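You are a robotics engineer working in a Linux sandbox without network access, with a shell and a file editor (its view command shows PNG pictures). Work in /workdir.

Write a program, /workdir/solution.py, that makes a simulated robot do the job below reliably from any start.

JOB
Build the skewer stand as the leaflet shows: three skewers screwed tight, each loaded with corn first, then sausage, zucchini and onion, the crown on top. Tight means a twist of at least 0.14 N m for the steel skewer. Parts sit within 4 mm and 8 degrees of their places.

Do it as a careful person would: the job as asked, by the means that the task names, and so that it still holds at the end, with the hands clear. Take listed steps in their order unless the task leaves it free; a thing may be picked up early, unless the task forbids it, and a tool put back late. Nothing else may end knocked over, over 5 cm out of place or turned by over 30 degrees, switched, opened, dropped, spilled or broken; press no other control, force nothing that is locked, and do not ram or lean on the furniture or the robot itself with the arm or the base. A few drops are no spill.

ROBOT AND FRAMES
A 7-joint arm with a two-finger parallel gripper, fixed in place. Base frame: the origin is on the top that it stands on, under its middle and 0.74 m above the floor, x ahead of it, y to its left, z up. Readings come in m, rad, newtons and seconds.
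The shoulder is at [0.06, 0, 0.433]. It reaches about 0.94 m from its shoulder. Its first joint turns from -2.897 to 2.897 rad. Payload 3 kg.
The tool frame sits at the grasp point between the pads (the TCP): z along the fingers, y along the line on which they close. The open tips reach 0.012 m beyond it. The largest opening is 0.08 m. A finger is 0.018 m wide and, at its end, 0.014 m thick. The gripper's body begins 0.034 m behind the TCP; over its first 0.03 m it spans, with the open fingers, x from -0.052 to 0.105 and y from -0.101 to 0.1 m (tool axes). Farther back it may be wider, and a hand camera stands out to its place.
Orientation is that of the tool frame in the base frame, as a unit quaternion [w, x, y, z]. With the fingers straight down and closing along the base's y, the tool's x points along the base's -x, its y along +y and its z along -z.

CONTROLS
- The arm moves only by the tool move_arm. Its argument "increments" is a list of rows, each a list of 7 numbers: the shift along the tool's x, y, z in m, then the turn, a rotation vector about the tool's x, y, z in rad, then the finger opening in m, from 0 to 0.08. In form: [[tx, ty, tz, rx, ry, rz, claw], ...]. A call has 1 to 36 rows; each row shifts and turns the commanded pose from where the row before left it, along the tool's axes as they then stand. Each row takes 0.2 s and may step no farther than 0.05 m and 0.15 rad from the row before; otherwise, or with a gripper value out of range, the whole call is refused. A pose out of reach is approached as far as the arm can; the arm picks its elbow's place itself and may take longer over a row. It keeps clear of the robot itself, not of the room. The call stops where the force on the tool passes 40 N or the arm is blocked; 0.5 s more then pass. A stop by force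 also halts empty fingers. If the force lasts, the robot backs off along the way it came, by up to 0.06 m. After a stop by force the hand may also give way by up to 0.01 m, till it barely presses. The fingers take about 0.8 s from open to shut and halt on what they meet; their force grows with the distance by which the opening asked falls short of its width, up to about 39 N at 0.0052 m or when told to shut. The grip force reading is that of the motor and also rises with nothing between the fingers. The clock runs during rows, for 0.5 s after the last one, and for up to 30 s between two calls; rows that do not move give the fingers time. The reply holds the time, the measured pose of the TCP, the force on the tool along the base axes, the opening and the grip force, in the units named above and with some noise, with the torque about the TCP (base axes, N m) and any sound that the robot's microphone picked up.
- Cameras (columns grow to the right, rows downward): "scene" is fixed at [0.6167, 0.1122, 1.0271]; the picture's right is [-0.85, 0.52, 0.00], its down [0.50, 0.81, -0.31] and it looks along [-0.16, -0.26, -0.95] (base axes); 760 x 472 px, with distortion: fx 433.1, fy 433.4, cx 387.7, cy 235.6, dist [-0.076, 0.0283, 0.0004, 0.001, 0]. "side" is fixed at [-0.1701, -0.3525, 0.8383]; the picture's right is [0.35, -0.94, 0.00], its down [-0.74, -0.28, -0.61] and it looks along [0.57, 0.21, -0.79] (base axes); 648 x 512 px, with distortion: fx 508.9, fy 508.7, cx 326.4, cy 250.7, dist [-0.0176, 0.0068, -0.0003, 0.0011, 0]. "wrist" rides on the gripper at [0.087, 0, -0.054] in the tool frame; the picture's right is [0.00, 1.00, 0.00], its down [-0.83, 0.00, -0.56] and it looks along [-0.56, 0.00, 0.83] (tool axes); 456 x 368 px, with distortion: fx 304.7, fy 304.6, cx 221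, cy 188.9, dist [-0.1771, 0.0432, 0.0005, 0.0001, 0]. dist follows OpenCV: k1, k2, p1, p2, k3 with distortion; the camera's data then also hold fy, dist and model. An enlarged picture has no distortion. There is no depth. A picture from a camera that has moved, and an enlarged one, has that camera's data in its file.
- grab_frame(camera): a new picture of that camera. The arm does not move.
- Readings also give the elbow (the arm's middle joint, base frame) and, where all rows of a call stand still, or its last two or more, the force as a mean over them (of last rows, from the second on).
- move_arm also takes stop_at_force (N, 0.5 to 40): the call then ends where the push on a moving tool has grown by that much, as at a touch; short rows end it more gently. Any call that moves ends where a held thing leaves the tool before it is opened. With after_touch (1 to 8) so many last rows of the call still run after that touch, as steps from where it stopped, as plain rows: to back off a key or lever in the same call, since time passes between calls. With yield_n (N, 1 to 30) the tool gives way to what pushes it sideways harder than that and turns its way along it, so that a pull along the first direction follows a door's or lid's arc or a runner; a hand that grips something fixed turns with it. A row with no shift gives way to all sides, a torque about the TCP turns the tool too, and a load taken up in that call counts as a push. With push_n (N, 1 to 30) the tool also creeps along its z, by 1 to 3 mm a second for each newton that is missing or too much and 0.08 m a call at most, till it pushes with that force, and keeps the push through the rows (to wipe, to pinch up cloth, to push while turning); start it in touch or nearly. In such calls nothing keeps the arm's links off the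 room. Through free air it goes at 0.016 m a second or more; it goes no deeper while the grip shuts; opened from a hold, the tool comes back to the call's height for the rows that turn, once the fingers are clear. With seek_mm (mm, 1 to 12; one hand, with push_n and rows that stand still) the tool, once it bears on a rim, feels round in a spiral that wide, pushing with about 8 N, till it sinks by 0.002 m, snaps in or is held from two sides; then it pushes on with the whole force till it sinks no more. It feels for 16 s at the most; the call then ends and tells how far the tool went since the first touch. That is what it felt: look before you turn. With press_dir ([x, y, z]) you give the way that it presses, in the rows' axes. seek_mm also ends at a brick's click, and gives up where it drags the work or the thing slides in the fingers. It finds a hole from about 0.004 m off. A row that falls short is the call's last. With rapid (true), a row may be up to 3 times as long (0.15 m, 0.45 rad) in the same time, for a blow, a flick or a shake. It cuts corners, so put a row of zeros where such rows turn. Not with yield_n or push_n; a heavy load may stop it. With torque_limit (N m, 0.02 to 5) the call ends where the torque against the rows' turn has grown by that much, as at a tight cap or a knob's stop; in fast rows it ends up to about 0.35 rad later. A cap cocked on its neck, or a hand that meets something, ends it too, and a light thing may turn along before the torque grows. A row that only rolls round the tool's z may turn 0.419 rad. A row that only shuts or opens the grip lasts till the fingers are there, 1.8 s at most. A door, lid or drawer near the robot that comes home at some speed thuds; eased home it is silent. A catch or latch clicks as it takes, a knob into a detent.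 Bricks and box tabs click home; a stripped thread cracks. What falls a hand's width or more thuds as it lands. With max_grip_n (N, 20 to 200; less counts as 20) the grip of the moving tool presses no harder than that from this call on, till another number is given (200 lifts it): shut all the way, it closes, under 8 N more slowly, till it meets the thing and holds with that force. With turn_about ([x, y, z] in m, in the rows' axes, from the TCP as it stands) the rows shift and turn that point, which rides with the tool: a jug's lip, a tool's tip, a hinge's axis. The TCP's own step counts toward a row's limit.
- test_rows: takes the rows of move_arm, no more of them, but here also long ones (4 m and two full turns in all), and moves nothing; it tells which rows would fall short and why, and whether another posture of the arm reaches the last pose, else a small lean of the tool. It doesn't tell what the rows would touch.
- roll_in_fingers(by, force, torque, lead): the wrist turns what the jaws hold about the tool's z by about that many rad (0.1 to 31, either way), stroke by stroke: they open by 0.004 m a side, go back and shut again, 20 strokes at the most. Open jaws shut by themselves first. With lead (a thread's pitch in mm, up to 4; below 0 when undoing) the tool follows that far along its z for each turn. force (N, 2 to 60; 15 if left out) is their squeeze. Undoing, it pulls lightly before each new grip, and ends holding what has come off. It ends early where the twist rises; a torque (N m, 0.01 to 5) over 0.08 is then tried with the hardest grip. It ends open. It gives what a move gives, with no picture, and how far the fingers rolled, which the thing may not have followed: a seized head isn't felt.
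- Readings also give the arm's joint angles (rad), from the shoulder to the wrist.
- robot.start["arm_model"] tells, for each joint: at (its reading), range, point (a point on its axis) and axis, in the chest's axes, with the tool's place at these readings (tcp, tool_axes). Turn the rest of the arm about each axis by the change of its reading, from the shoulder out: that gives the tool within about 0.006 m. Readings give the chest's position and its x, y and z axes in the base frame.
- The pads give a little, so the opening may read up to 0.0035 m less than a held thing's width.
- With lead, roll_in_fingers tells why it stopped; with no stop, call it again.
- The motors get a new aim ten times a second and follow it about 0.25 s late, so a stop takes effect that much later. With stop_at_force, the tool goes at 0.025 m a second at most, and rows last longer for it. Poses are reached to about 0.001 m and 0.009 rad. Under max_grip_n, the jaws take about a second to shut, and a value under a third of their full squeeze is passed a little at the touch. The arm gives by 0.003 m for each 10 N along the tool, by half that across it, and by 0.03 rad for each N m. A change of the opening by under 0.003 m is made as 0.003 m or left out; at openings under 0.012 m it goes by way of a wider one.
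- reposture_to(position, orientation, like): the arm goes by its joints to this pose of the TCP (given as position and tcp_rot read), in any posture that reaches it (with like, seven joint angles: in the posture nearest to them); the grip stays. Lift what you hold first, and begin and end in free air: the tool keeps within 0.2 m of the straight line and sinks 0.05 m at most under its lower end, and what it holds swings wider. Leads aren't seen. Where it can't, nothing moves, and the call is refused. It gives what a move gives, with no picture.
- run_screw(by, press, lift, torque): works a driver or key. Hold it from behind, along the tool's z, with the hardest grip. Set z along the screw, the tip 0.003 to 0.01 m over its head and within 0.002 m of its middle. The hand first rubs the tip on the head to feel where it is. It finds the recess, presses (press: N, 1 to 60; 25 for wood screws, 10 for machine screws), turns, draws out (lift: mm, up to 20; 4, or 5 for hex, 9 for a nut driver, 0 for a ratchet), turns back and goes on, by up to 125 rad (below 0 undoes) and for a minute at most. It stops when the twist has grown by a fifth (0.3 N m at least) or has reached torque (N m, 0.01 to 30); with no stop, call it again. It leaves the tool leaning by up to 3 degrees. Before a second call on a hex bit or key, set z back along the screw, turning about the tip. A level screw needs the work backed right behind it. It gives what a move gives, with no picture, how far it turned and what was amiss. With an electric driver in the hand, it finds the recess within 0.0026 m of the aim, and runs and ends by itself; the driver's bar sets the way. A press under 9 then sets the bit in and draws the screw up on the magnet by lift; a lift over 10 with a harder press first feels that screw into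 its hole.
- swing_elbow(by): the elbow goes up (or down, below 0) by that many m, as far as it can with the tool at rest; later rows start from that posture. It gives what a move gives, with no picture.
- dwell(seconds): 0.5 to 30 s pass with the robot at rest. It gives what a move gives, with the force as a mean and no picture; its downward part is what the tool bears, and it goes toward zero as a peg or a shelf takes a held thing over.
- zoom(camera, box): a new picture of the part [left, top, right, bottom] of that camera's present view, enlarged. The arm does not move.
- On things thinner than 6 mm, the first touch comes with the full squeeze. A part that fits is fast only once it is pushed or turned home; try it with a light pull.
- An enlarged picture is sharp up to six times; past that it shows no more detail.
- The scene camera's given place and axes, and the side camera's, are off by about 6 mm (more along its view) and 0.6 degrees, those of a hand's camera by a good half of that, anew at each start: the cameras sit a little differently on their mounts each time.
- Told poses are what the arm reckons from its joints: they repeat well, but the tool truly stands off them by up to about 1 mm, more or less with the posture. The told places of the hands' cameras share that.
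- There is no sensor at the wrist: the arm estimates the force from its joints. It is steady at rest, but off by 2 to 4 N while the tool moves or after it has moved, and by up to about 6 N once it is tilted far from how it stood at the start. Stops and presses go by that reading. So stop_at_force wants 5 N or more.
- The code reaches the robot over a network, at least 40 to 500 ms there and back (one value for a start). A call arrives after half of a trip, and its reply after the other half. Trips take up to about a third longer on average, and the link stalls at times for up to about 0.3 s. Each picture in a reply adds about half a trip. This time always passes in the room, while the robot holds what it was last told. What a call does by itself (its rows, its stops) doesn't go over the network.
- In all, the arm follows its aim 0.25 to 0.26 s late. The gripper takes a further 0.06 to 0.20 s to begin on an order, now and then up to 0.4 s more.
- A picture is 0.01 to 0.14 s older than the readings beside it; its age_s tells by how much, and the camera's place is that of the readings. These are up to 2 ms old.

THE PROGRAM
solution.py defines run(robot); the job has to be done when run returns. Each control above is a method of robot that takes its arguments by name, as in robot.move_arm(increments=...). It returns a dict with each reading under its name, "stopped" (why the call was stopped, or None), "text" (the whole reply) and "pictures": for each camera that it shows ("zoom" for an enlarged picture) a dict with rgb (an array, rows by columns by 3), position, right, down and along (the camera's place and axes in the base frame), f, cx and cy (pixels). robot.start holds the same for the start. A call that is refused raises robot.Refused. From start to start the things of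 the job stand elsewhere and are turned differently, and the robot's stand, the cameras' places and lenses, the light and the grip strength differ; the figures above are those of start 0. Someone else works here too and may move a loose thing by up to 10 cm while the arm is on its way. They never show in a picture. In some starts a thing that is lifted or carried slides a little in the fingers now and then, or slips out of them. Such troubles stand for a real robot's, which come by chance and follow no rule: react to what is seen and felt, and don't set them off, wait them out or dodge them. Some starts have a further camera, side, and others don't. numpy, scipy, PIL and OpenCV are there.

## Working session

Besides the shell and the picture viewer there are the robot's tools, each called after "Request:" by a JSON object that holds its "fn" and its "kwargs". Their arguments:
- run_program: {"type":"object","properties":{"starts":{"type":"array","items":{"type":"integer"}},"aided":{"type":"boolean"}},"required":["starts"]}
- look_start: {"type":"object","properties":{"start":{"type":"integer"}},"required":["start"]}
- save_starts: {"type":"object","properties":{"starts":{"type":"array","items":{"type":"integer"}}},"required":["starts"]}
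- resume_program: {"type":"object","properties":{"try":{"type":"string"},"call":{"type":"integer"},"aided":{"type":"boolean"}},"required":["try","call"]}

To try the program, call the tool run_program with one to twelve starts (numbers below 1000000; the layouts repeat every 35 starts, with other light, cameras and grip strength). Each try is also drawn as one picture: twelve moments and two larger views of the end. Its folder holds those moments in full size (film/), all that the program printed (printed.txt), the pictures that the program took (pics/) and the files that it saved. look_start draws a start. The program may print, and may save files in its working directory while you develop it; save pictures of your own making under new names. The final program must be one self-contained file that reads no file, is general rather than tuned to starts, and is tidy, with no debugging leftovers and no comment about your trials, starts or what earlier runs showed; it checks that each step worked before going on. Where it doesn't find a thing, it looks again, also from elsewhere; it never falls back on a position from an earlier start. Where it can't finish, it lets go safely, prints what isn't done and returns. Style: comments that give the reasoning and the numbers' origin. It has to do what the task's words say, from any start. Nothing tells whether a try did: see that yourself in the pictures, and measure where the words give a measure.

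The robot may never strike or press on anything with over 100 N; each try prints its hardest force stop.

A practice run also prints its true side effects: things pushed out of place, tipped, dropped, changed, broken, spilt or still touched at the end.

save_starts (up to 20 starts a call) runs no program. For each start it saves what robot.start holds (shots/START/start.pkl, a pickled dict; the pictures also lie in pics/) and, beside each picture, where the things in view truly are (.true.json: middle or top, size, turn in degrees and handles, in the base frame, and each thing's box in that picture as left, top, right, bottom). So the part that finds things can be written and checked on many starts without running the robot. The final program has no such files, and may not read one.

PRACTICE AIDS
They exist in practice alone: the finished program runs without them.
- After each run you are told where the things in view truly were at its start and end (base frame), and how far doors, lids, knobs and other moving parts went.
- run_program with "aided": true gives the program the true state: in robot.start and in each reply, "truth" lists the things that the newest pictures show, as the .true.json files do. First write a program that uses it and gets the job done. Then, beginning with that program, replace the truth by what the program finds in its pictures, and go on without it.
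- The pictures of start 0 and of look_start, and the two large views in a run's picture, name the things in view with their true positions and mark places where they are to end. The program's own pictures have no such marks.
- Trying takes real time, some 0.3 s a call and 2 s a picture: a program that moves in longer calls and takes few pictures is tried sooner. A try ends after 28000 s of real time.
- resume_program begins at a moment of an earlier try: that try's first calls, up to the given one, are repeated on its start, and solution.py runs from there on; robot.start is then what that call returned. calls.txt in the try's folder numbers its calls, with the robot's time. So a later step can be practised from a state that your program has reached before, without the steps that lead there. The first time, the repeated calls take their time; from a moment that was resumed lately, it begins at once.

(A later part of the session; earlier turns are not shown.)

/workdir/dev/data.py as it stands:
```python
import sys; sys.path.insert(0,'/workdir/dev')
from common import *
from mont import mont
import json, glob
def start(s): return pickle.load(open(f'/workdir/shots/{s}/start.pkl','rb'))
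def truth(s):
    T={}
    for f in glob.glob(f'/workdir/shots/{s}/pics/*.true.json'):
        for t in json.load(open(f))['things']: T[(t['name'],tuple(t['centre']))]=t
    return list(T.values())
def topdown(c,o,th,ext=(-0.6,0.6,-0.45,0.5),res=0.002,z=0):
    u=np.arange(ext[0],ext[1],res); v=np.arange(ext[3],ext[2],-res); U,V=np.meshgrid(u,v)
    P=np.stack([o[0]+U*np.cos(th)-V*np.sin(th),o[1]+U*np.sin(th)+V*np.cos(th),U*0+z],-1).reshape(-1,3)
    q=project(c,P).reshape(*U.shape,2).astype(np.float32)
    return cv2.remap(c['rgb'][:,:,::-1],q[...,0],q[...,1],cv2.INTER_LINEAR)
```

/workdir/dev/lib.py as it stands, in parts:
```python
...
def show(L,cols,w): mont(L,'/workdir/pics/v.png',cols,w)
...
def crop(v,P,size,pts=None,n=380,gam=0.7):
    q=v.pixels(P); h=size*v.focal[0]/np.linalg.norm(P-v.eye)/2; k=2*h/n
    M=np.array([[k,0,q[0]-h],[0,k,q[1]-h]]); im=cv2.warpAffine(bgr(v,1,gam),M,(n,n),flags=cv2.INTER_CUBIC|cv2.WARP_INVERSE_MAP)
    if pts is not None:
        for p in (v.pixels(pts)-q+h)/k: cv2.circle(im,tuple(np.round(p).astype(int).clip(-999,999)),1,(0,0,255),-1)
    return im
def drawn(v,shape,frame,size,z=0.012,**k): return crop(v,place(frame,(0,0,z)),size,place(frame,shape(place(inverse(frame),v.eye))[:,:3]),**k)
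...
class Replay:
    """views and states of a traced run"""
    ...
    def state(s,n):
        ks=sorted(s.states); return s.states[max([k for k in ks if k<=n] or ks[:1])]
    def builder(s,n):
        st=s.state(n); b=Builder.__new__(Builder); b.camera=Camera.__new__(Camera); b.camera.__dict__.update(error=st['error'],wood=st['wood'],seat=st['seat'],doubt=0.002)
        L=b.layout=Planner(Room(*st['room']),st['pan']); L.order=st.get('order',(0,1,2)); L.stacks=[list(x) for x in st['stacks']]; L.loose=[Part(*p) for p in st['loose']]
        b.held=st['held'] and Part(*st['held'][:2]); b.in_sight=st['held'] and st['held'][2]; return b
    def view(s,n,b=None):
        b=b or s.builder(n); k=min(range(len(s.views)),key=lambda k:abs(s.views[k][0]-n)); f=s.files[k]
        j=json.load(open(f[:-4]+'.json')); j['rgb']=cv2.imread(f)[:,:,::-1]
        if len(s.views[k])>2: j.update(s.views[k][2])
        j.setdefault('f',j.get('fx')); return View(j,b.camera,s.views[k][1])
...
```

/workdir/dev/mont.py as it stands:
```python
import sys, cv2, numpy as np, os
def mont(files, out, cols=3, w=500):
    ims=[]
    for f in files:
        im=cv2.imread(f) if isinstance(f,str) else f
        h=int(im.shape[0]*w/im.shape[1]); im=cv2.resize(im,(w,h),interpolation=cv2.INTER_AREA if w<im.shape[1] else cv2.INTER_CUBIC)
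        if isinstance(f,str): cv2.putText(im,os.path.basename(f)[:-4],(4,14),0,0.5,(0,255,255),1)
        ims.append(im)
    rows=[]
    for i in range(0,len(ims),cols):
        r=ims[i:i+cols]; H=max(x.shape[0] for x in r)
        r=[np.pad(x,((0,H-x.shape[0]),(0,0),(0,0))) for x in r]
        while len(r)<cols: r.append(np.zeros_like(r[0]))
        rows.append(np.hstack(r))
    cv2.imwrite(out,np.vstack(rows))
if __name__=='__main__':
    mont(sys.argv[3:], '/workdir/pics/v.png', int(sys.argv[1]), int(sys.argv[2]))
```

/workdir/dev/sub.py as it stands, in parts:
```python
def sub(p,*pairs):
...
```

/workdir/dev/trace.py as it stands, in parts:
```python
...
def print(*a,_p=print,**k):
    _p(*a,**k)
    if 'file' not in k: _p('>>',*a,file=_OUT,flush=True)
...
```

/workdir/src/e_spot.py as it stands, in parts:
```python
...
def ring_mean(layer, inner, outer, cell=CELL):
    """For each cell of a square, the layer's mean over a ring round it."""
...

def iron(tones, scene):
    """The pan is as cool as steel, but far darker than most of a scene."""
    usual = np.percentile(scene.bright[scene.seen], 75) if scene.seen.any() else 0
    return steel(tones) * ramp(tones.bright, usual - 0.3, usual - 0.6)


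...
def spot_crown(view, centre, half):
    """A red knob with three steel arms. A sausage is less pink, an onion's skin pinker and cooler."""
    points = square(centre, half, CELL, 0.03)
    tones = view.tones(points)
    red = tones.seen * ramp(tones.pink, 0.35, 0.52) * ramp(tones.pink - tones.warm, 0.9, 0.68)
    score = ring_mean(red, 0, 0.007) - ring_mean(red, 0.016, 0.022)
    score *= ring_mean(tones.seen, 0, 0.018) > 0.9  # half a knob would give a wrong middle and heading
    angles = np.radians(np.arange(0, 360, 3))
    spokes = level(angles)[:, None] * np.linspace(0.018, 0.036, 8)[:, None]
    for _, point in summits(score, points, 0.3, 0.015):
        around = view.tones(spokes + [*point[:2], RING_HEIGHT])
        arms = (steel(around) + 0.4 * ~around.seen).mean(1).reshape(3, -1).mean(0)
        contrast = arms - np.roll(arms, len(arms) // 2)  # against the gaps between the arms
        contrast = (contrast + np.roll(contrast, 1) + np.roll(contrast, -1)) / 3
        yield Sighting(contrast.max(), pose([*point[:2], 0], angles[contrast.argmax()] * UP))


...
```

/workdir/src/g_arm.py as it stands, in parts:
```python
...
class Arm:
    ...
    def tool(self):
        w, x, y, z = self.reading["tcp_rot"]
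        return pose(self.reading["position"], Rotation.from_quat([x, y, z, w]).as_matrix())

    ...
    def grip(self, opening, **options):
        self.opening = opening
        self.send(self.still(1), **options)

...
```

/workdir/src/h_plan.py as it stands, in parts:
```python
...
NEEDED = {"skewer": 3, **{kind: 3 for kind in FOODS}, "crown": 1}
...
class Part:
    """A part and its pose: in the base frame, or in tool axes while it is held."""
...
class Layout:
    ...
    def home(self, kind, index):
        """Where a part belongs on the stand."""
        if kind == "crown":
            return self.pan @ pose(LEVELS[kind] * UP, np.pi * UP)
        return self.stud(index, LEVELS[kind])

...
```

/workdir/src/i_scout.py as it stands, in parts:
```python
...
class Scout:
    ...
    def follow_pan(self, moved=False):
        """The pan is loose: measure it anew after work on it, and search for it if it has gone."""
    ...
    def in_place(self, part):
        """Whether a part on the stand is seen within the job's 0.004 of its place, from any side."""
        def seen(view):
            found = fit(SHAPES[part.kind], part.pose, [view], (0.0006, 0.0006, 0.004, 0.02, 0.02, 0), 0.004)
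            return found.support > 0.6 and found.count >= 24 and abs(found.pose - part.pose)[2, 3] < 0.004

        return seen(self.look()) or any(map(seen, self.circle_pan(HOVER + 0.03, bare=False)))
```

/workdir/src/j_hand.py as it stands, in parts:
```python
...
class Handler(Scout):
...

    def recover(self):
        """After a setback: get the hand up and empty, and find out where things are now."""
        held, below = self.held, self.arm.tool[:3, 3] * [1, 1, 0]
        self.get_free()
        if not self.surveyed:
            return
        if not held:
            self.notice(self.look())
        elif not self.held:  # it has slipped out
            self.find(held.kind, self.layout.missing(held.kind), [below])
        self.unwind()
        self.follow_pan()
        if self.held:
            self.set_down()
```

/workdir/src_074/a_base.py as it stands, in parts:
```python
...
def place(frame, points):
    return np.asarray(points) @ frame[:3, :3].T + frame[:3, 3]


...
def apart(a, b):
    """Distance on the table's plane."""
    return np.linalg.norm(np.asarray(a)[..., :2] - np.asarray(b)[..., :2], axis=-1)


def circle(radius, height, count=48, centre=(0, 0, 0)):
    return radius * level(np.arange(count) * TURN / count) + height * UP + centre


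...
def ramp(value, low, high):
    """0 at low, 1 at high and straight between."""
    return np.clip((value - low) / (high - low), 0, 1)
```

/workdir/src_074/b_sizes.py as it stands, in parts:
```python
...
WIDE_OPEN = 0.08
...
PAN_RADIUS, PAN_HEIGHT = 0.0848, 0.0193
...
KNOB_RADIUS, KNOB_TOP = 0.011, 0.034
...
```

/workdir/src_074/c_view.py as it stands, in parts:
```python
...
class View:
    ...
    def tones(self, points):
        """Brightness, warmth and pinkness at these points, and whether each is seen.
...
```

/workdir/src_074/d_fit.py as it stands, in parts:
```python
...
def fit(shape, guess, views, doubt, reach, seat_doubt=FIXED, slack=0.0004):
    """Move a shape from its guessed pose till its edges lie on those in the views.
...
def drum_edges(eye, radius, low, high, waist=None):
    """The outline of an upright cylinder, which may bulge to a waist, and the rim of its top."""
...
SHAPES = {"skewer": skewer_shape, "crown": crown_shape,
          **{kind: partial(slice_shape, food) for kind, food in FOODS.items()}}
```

```bash
cd /workdir/dev && cat > t150.py <<'EOF'
from lib import *
neg={};pos={}
for run in sorted(glob.glob('/workdir/runs/07[345]_start*/states.pkl')):
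    name=run.split('/')[-2]; R=Replay(name)
    if len(R.files)<len(R.views): continue
    for n,op,*_ in R.views:
        st=R.state(n)
        if st['held'] or not all(st['stacks']) or n<60: continue
        b=R.builder(n); v=R.view(n,b)
        if apart(v.tool[:3,3],b.layout.pan[:3,3])>0.12: continue
        for i,s in enumerate(b.layout.stacks):
            for res,kind in ((neg,(list(NEEDED)+[None])[len(s)]),(pos,s[-1])):
                if kind in (None,'skewer') or kind=='crown' and i!=2: continue
                if res is pos and kind!='crown' and 'crown' in b.layout.stacks[2]: continue
                P=b.layout.home(kind,i)
                f=fit(SHAPES[kind],P,[v],(0.0006,0.0006,0.004,0.02,0.02,0),0.004)
                if f.count>=24: res.setdefault(kind,[]).append((round(f.support*(abs(f.pose-P)[2,3]<0.004),2),name,n,f.count))
for k in neg:
    print(k,'neg',len(neg[k]),np.array([e[0] for e in sorted(neg[k])[::-1][:8]]),'pos',len(pos[k]),np.percentile([e[0] for e in pos[k]],[0,2,5,10,25,50]))
print(sorted(pos['crown']))
EOF
OMP_NUM_THREADS=1 timeout 570 python3 t150.py; sed -n 1,200p ../src/d_fit.py
```

```text
corn neg 617 [0.52 0.52 0.41 0.41 0.41 0.4  0.4  0.4 ] pos 420 [0.     0.5952 0.64   0.69   0.73   0.78  ]
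sausage neg 422 [0.43 0.42 0.4  0.39 0.39 0.39 0.38 0.38] pos 443 [0.42  0.51  0.57  0.612 0.67  0.73 ]
zucchini neg 444 [0.46 0.45 0.45 0.41 0.4  0.38 0.38 0.38] pos 514 [0.     0.203  0.66   0.71   0.7525 0.79  ]
onion neg 508 [0.52 0.51 0.48 0.46 0.44 0.44 0.44 0.43] pos 346 [0.   0.   0.44 0.59 0.72 0.79]
crown neg 59 [0.71 0.63 0.63 0.62 0.62 0.61 0.61 0.6 ] pos 57 [0.39   0.5224 0.548  0.556  0.6    0.64  ]
[(np.float64(0.39), '075_start176', 604, 164), (np.float64(0.52), '075_start165', 589, 161), (np.float64(0.54), '075_start172', 540, 162), (np.float64(0.55), '073_start154', 555, 139), (np.float64(0.55), '075_start172', 532, 162), (np.float64(0.55), '075_start174', 695, 132), (np.float64(0.56), '075_start176', 607, 162), (np.float64(0.57), '073_start158', 791, 160), (np.float64(0.57), '075_start165', 574, 158), (np.float64(0.57), '075_start165', 577, 162), (np.float64(0.59), '073_start154', 566, 162), (np.float64(0.59), '073_start154', 570, 162), (np.float64(0.6), '074_start160', 572, 159), (np.float64(0.6), '074_start169', 637, 159), (np.float64(0.6), '075_start172', 529, 159), (np.float64(0.6), '075_start176', 619, 163), (np.float64(0.61), '073_start148', 653, 158), (np.float64(0.61), '074_start164', 684, 142), (np.float64(0.61), '074_start166', 776, 164), (np.float64(0.61), '075_start172', 544, 162), (np.float64(0.61), '075_start174', 706, 163), (np.float64(0.62), '073_start158', 794, 162), (np.float64(0.62), '073_start158', 807, 162), (np.float64(0.62), '074_start163', 698, 149), (np.float64(0.62), '075_start165', 585, 162), (np.float64(0.62), '075_start174', 698, 161), (np.float64(0.63), '073_start154', 558, 162), (np.float64(0.64), '074_start161', 555, 160), (np.float64(0.64), '075_start174', 710, 163), (np.float64(0.64), '075_start176', 611, 162), (np.float64(0.65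), '075_start175', 543, 156), (np.float64(0.66), '073_start149', 589, 158), (np.float64(0.66), '073_start150', 548, 158), (np.float64(0.67), '073_start156', 582, 164), (np.float64(0.67), '073_start157', 570, 158), (np.float64(0.67), '073_start159', 535, 154), (np.float64(0.67), '074_start168', 523, 159), (np.float64(0.68), '073_start154', 562, 162), (np.float64(0.68), '074_start162', 573, 159), (np.float64(0.68), '074_start165', 564, 158), (np.float64(0.69), '074_start153', 524, 159), (np.float64(0.7), '073_start158', 802, 162), (np.float64(0.7), '074_start167', 554, 159), (np.float64(0.7), '075_start158', 623, 160), (np.float64(0.7), '075_start173', 556, 159), (np.float64(0.7), '075_start174', 702, 159), (np.float64(0.71), '074_start170', 609, 156), (np.float64(0.72), '073_start155', 562, 158), (np.float64(0.72), '075_start166', 581, 159), (np.float64(0.73), '073_start151', 652, 160), (np.float64(0.74), '073_start152', 768, 159), (np.float64(0.74), '075_start170', 599, 156), (np.float64(0.75), '073_start158', 798, 162), (np.float64(0.75), '075_start172', 536, 162), (np.float64(0.75), '075_start176', 615, 162), (np.float64(0.76), '075_start165', 581, 162), (np.float64(0.76), '075_start177', 601, 156)]


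# ----------------------------------------------------------------------------------- fitting outlines

# A shape is a function of the eye's place (in the shape's axes) that lists the edges in sight, each
# point as its place, the edge's direction and its contrast. Walking along an edge, its inside is on
# the left. The contrast says how the three tones change from the inside out; ANY takes any change.
ANY, BRIGHTER, DARKER, WARMER, COOLER = (0, 0, 0), (1, 0, 0), (-1, 0, 0), (0, 1, 0), (0, -1, 0)
TONE_AXES = np.array([[1 / 3, 1 / 3, 1 / 3], [1, 0, -1], [1, -2, 1]])
CLEAR_EDGE = 0.12  # change over two pixels; grain alone stays under half of it
FIXED = np.zeros(6)  # no doubt in a pose
Fit = namedtuple("Fit", "pose support count")  # support is the share of the counted points that fit


def edge(points, along, contrast):
    return np.hstack([points, *(np.broadcast_to(one, np.shape(points)) for one in (along, contrast))])


def straight_edge(start, end, contrast, step):
    return edge(line(start, end, step), np.subtract(end, start), contrast)


def round_edge(radius, height, contrast, count, centre=(0, 0, 0), keep=None):
    """A level circle; keep picks its points by their outward directions and places."""
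    outward, points = circle(1, 0, count), circle(radius, height, count, centre)
    edges = edge(points, np.cross(UP, outward), contrast)
    return edges if keep is None else edges[keep(outward, points)]


def facing(eye, low, high):
    """Picks the points of a circle by the cosine between their outward direction and the eye."""
    def keep(outward, points):
        cosine = dot(outward, unit(eye - points))[:, 0]
        return (cosine >= low) & (cosine <= high)
    return keep


class Probe:
    """Strength of a picture's edges across each point of a shape, up to reach from it."""

    def __init__(self, view, shape, frame, reach):
        body, along, contrast = np.hsplit(shape(place(inverse(frame), view.eye)), 3)
        points = place(frame, body)
        pixels = view.pixels(points)
        tangent = unit(view.pixels(place(frame, body + 1e-4 * along)) - pixels)
        normal = tangent[:, ::-1] * [-1, 1]
        self.scale = np.median(np.linalg.norm(points - view.eye, axis=1)) / view.focal[0]  # m a pixel
        self.half = int(np.clip(reach / self.scale, 3, 45))

        # Three strips side by side across each point, averaged against the grain.
        across = np.arange(-self.half - 1, self.half + 2)[None, :, None] * normal[:, None]
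        strips = [view.read(pixels[:, None] + across + side * tangent[:, None]) for side in (-1.5, 0, 1.5)]
        rgb, seen = np.mean([colours for colours, _ in strips], 0), strips[1][1]
        slope = (rgb[:, 2:] - rgb[:, :-2]) / (rgb.mean(1, keepdims=True) + 8) @ TONE_AXES.T
        strength = np.where(contrast.any(1)[:, None], (slope * contrast[:, None]).sum(2),
                            np.linalg.norm(slope * [1, 0.7, 0.5], axis=2))
        in_view = seen[:, self.half - 1:self.half + 4].all(1)
        self.strength = (strength * (seen[:, 2:] & seen[:, :-2]))[in_view]

        # How far each point moves across its edge, in pixels, as the shape's pose (six numbers) and
        # the camera's seat (six more) change.
        nudges = [pose(step[:3], step[3:]) for step in np.eye(6) * 1e-5]
        moved = [view.pixels(place(frame @ nudge, body)) for nudge in nudges]
        moved += [view.pixels(points, view.camera.error @ nudge) for nudge in nudges]
        self.gain = ((np.array(moved) - pixels) * normal).sum(2).T[in_view] / 1e-5

    def score(self, changes, blur):
        """For each change of those twelve numbers, how much edge lies within blur of the moved points."""
        width = max(blur / self.scale, 0.5)
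        near = cv2.dilate(self.strength.clip(0, 2.5 * CLEAR_EDGE), np.ones((1, 1 + 2 * int(width / 2))))
        near = cv2.GaussianBlur(near, (2 * int(width) + 3, 1), width / 2 + 0.3)
        near[:, [0, -1]] = 0
        index = np.round(changes @ self.gain.T).astype(int).clip(-self.half, self.half) + self.half
        return near[np.arange(len(near)), index].sum(1)

    def peaks(self):
        """Where the best edge lies for each point (m, outward), and how clear it is (0 to 1)."""
        offset, rows = np.arange(-self.half, self.half + 1), np.arange(len(self.strength))
        index = (self.strength * np.exp(-0.5 * (offset / self.half) ** 2))[:, 1:-1].argmax(1) + 1
        before, peak, after = (self.strength[rows, index + k] for k in (-1, 0, 1))
        vertex = 0.5 * (after - before) / np.maximum(2 * peak - before - after, 1e-6)  # of their parabola
        clear = (peak > CLEAR_EDGE / 2) & (peak >= before) & (peak >= after)
        return (offset[index] + vertex.clip(-0.5, 0.5)) * self.scale, clear * ramp(peak, 0, CLEAR_EDGE)

    def hits(self, slack):
        """For each point, whether a clear edge lies on it."""
        offset, clear = self.peaks()
        return (clear > 0.5) & (abs(offset) < max(2 * slack, 1.2 * self.scale))


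def fit(shape, guess, views, doubt, reach, seat_doubt=FIXED, slack=0.0004):
    """Move a shape from its guessed pose till its edges lie on those in the views.

    doubt holds the spreads of the guess (shifts, then turns, in the shape's axes; 0 holds one fast)
    and reach how far its edges may be off. With seat_doubt the camera's seat is corrected too. slack
    is how far a real edge may lie from the ideal one: about a pixel, seen from near.
    """
    camera, seat = views[0].camera, views[0].camera.error
    spread, change = np.r_[doubt, seat_doubt], np.zeros(12)

    def frame():
        return guess @ pose(change[:3], change[3:6])

    def probes(within):
        camera.error = seat @ pose(change[6:9], change[9:])
        found = (Probe(view, shape, frame(), within) for view in views)
        return [probe for probe in found if len(probe.gain) >= 8]

    # Textures hold many false edges, so random guesses of the whole outline come first, ever closer
    # round the best so far.
    random = np.random.default_rng(0)
    for share in (1, 0.5, 0.25):
        guesses = random.normal(size=(1500, 12)) * spread * share
        guesses[0] = 0
        scores = (probe.score(guesses, reach * share / 5) for probe in probes(reach * share))
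        change += guesses[sum(scores, np.zeros(len(guesses))).argmax()]

    # Then least squares, ever stricter with stray edges. Errors along an outline are not independent:
    # a view counts as a dozen points, however many were read.
    for share in (4, 3, 2, 1.5, 1, 1):
        normal, right = np.eye(12), -change / np.maximum(spread, 1e-12)
        for probe in probes(2 * slack * share):
            offset, clear = probe.peaks()
            limit = max(slack, probe.scale / 2)
            weight = clear / (1 + (offset / (limit * share)) ** 2) ** 2 * 12 / len(offset) / limit ** 2
            gain = probe.gain * probe.scale * spread
            normal, right = normal + gain.T * weight @ gain, right + gain.T * weight @ offset
        change += np.linalg.solve(normal, right) * spread

    hits = [hit for probe in probes(2 * slack) for hit in probe.hits(slack)]
    return Fit(frame(), np.mean(hits) if hits else 0.0, len(hits))


def likelier(near, wide):
    """A wide search always finds a few more edges in the background, so it has to win clearly."""
    return wide if wide.support > near.support + 0.2 else near


def drum_edges(eye, radius, low, high, waist=None):
    """The outline of an upright cylinder, which may bulge to a waist, and the rim of its top."""
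    waist = waist or radius
    spread = np.arccos(min(waist / np.linalg.norm(eye[:2]), 1))
    right, left = (waist * level(heading(eye) + side * spread) for side in (1, -1))
    lower, upper = ((low + share * (high - low)) * UP for share in (0.25, 0.75))
    return np.vstack([round_edge(radius, high, ANY, 36),
                      round_edge(radius, low, ANY, 36, keep=facing(eye, 0.15, 1)),
                      straight_edge(right + lower, right + upper, ANY, 0.004),
                      straight_edge(left + upper, left + lower, ANY, 0.004)])


def slice_shape(food, eye):
    return np.vstack([round_edge(HOLE_RADIUS, food.height, BRIGHTER, 30),
                      drum_edges(eye, food.face, 0.0, food.height, food.radius)])


def skewer_shape(_eye):
    """Only the top of the foot shows well: its side and the rod mirror the table."""
    return round_edge(FOOT_RADIUS, FOOT_HEIGHT, ANY, 48)


def crown_shape(eye):
    """The knob, and the rings but for where their arms join them."""
    edges = [drum_edges(eye, KNOB_RADIUS, 0.012, KNOB_TOP)]
    for ring in circle(STUD_CIRCLE, 0, 3):
        edges += [round_edge(HOLE_RADIUS, RING_HEIGHT, ANY, 16, ring),
                  round_edge(RING_RADIUS, RING_HEIGHT, ANY, 24, ring, facing(np.zeros(3), -1, 0.7))]
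    return np.vstack(edges)


def pan_shape(eye):
    """The dark pan's outline against the table: far rim, near bottom, and the handle."""
    contrast = np.add(BRIGHTER, 0.5 * np.array(WARMER))

    def beside_handle(low, high):
        return lambda outward, points: facing(eye, low, high)(outward, points) & (outward[:, 0] < 0.95)

    edges = [round_edge(PAN_RADIUS, PAN_HEIGHT, contrast, 120, keep=beside_handle(-1, 0)),
             round_edge(PAN_RADIUS, 0.0, contrast, 120, keep=beside_handle(0.1, 1))]
    # Only the handle's short sides tell the pan's heading, so they are read the most densely.
    for start, end, step in (((0.087, -HANDLE_SIDE), (HANDLE_END - 0.003, -HANDLE_SIDE), 0.001),
                             ((HANDLE_END - 0.003, HANDLE_SIDE), (0.087, HANDLE_SIDE), 0.001),
                             ((HANDLE_END, -0.016), (HANDLE_END, 0.016), 0.004)):
        along = np.subtract(end, start)
        side_in_sight = (eye[:2] - start) @ [along[1], -along[0]] > 0
        height = HANDLE_UNDERSIDE if side_in_sight else HANDLE_TOP
        edges.append(straight_edge((*start, height), (*end, height), contrast, step))
    return np.vstack(edges)


SHAPES = {"skewer": skewer_shape, "crown": crown_shape,
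          **{kind: partial(slice_shape, food) for kind, food in FOODS.items()}}
```

```bash
cd /workdir/dev && cat > t151.py <<'EOF'
from lib import *
res={0:[],1:[]}
knob=lambda eye: drum_edges(eye, KNOB_RADIUS, 0.012, KNOB_TOP)
def red(t): return t.seen * ramp(t.pink, 0.35, 0.52) * ramp(t.pink - t.warm, 0.9, 0.68)
ims=[]
for run in sorted(glob.glob('/workdir/runs/07[345]_start*/states.pkl')):
    name=run.split('/')[-2]; R=Replay(name)
    if len(R.files)<len(R.views): continue
    for n,op,*_ in R.views:
        st=R.state(n)
        if st['held'] or len(st['stacks'][2])<5: continue
        b=R.builder(n); v=R.view(n,b)
        if apart(v.tool[:3,3],b.layout.pan[:3,3])>0.12: continue
        P=b.layout.home('crown',2); on=int('crown' in b.layout.stacks[2])
        f=fit(crown_shape,P,[v],(0.0006,0.0006,0.004,0.02,0.02,0),0.004)
        g=fit(knob,P,[v],(0.0006,0.0006,0.004,0.02,0.02,0),0.004)
        r=red(v.tones(place(f.pose,circle(0.006,KNOB_TOP,16)))).mean()
        res[on].append((f.support,(f.pose-P)[2,3]*1e3,g.support,g.count,(g.pose-P)[2,3]*1e3,r))
        if on and len(ims)<12 and f.support<0.6: ims.append(drawn(v,crown_shape,f.pose,0.13,0.015))
for on in res:
    a=np.array(res[on]); print(on,len(a)); print(np.percentile(a,[0,5,25,50,75,95,100],axis=0).round(2))
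show(ims,4,1500)
EOF
OMP_NUM_THREADS=1 timeout 570 python3 t151.py
```

```text
0 60
[[ 0.   -4.64  0.    0.   -4.31  0.  ]
 [ 0.41 -4.37  0.1  42.4  -3.87  0.  ]
 [ 0.5  -3.86  0.26 54.75 -1.56  0.  ]
 [ 0.54 -3.35  0.41 57.    0.82  0.  ]
 [ 0.57 -2.26  0.5  58.    3.36  0.  ]
 [ 0.63  2.08  0.59 59.    4.93  0.05]
 [ 0.71  4.55  0.65 59.    6.27  0.08]]
1 57
[[ 0.39 -1.87  0.55 44.   -2.82  0.32]
 [ 0.55 -0.5   0.56 44.   -1.46  0.62]
 [ 0.6   0.01  0.64 53.   -0.81  1.  ]
 [ 0.64  0.52  0.72 55.   -0.34  1.  ]
 [ 0.7   0.88  0.76 57.    0.41  1.  ]
 [ 0.75  1.94  0.81 59.    2.3   1.  ]
 [ 0.76  2.77  0.88 59.    5.2   1.  ]]
```

View /workdir/pics/v.png

```text
read_image /workdir/pics/v.png failed: ret.returncode=1, ret.stderr=b'convert: the picture is 6000x4500 pixels; each side may be at most 4096\n'
```

```bash
cd /workdir && python3 -c "
import cv2
im=cv2.imread('pics/v.png'); cv2.imwrite('pics/v.png',cv2.resize(im,(1400,1050),interpolation=cv2.INTER_AREA))"
python3 - <<'EOF'
import sys; sys.path.insert(0,'dev')
from sub import sub
sub('src/e_spot.py',
'''def iron(tones, scene):''',
'''def red(tones):
    """The crown's knob. A sausage is less pink, an onion's skin pinker and cooler."""
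    return tones.seen * ramp(tones.pink, 0.35, 0.52) * ramp(tones.pink - tones.warm, 0.9, 0.68)


def iron(tones, scene):''',
'''    """A red knob with three steel arms. A sausage is less pink, an onion's skin pinker and cooler."""''',
'''    """A red knob with three steel arms."""''',
'''    red = tones.seen * ramp(tones.pink, 0.35, 0.52) * ramp(tones.pink - tones.warm, 0.9, 0.68)
    score = ring_mean(red, 0, 0.007) - ring_mean(red, 0.016, 0.022)
''','''    score = ring_mean(red(tones), 0, 0.007) - ring_mean(red(tones), 0.016, 0.022)
''')
sub('src/i_scout.py',
'''            return found.support > 0.6 and found.count >= 24 and abs(found.pose - part.pose)[2, 3] < 0.004
''','''            if part.kind == "crown":  # the holes under its rings would pass for them, so its knob must show
                knob = view.tones(place(found.pose, circle(0.006, KNOB_TOP)))
                shows = found.support > 0.5 and red(knob).mean() > 0.5
            else:
                shows = found.support > 0.6
            return shows and found.count >= 24 and abs(found.pose - part.pose)[2, 3] < 0.004
''')
sub('src/j_hand.py',
'''    def recover(self):''',
'''    def threaded(self, kind, below):
        """Whether a part that slipped out right over a tip has found its own way on; it then counts."""
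        for index in (2, 1, 0):  # the crown counts to the last stack
            stack, home = self.layout.stacks[index], self.layout.home(kind, index)
            if stack and len(stack) == list(NEEDED).index(kind) and apart(home[:3, 3], below) < 0.03:
                self.arm.grip(WIDE_OPEN)
                self.follow_pan()
                if self.in_place(Part(kind, self.layout.home(kind, index))):
                    stack.append(kind)
                return kind in stack
        return False

    def recover(self):''',
'''        elif not self.held:  # it has slipped out
''','''        elif not self.held and not self.threaded(held.kind, below):  # it has slipped out
''')
EOF
```

```text
(no output)
```

View /workdir/pics/v.png

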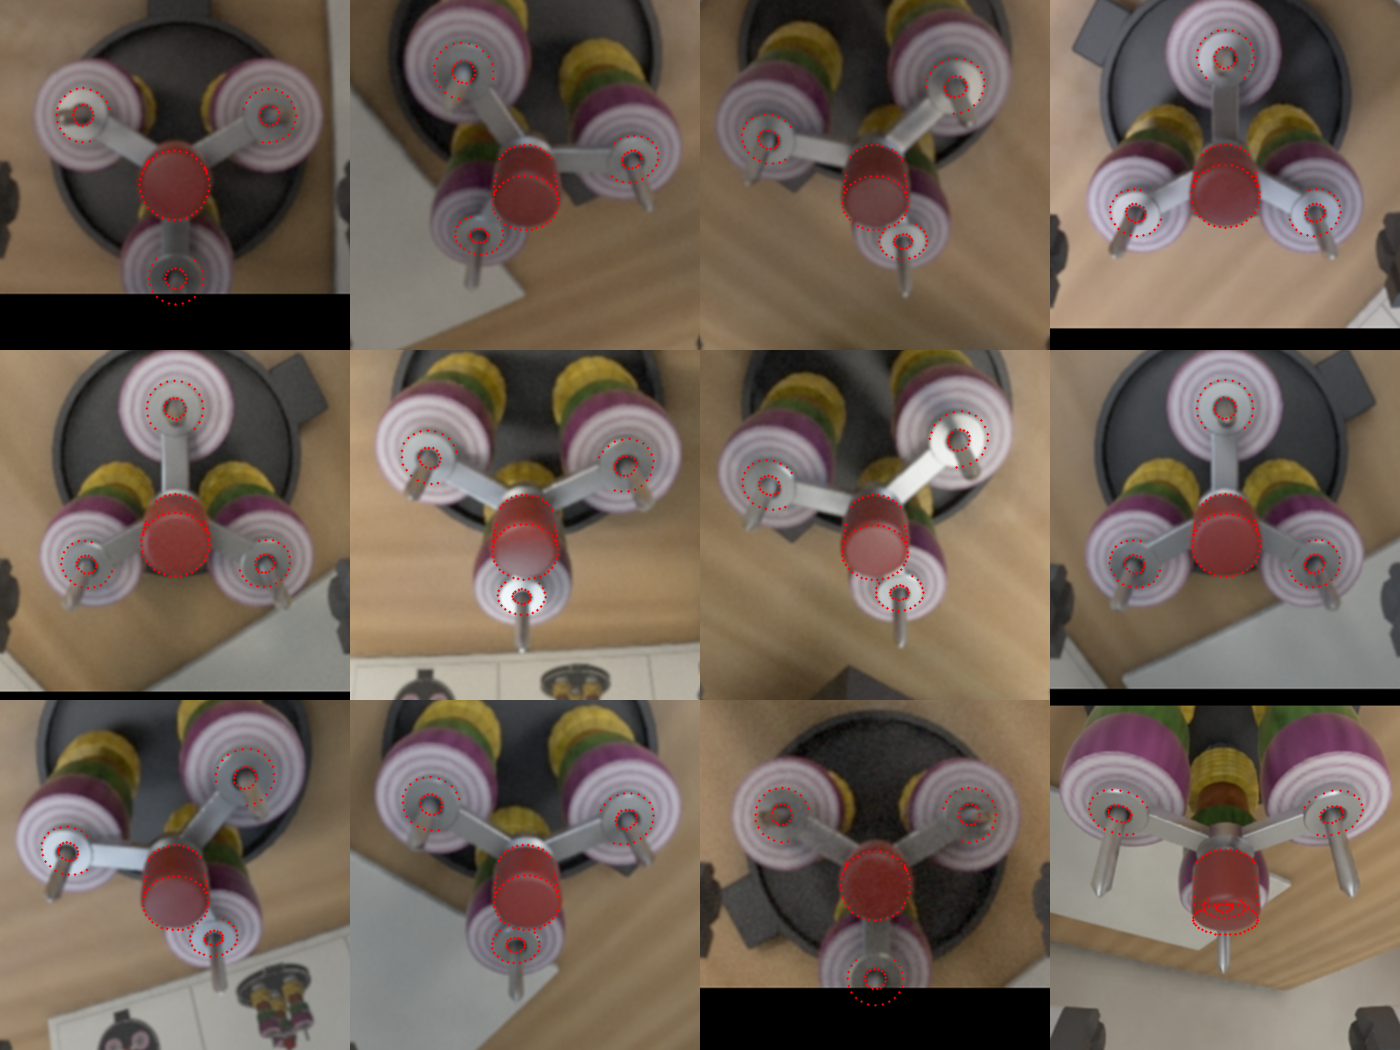

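```bash
cd /workdir/dev && cat > t152.py <<'EOF'
from lib import *
ims=[]
for name in ('075_start172','075_start175','075_start176'):
    R=Replay(name); k=0
    for n,op,*_ in R.views:
        if n<20 or n>70: continue
        b=R.builder(n); v=R.view(n,b)
        if apart(v.tool[:3,3],b.layout.pan[:3,3])>0.03 or v.tool[2,3]>0.12 or any(b.layout.stacks): continue
        pan=b.layout.pan
        pts=np.vstack([circle(0.080,PAN_HEIGHT,60),circle(0.080,0.0075,120)])
        ims.append(crop(v,place(pan,(0,0,0.01)),0.2,place(pan,pts),n=640,gam=0.45)); k+=1
        if k==2: break
show(ims,3,640)
EOF
python3 t152.py
```

```text
(no output)
```

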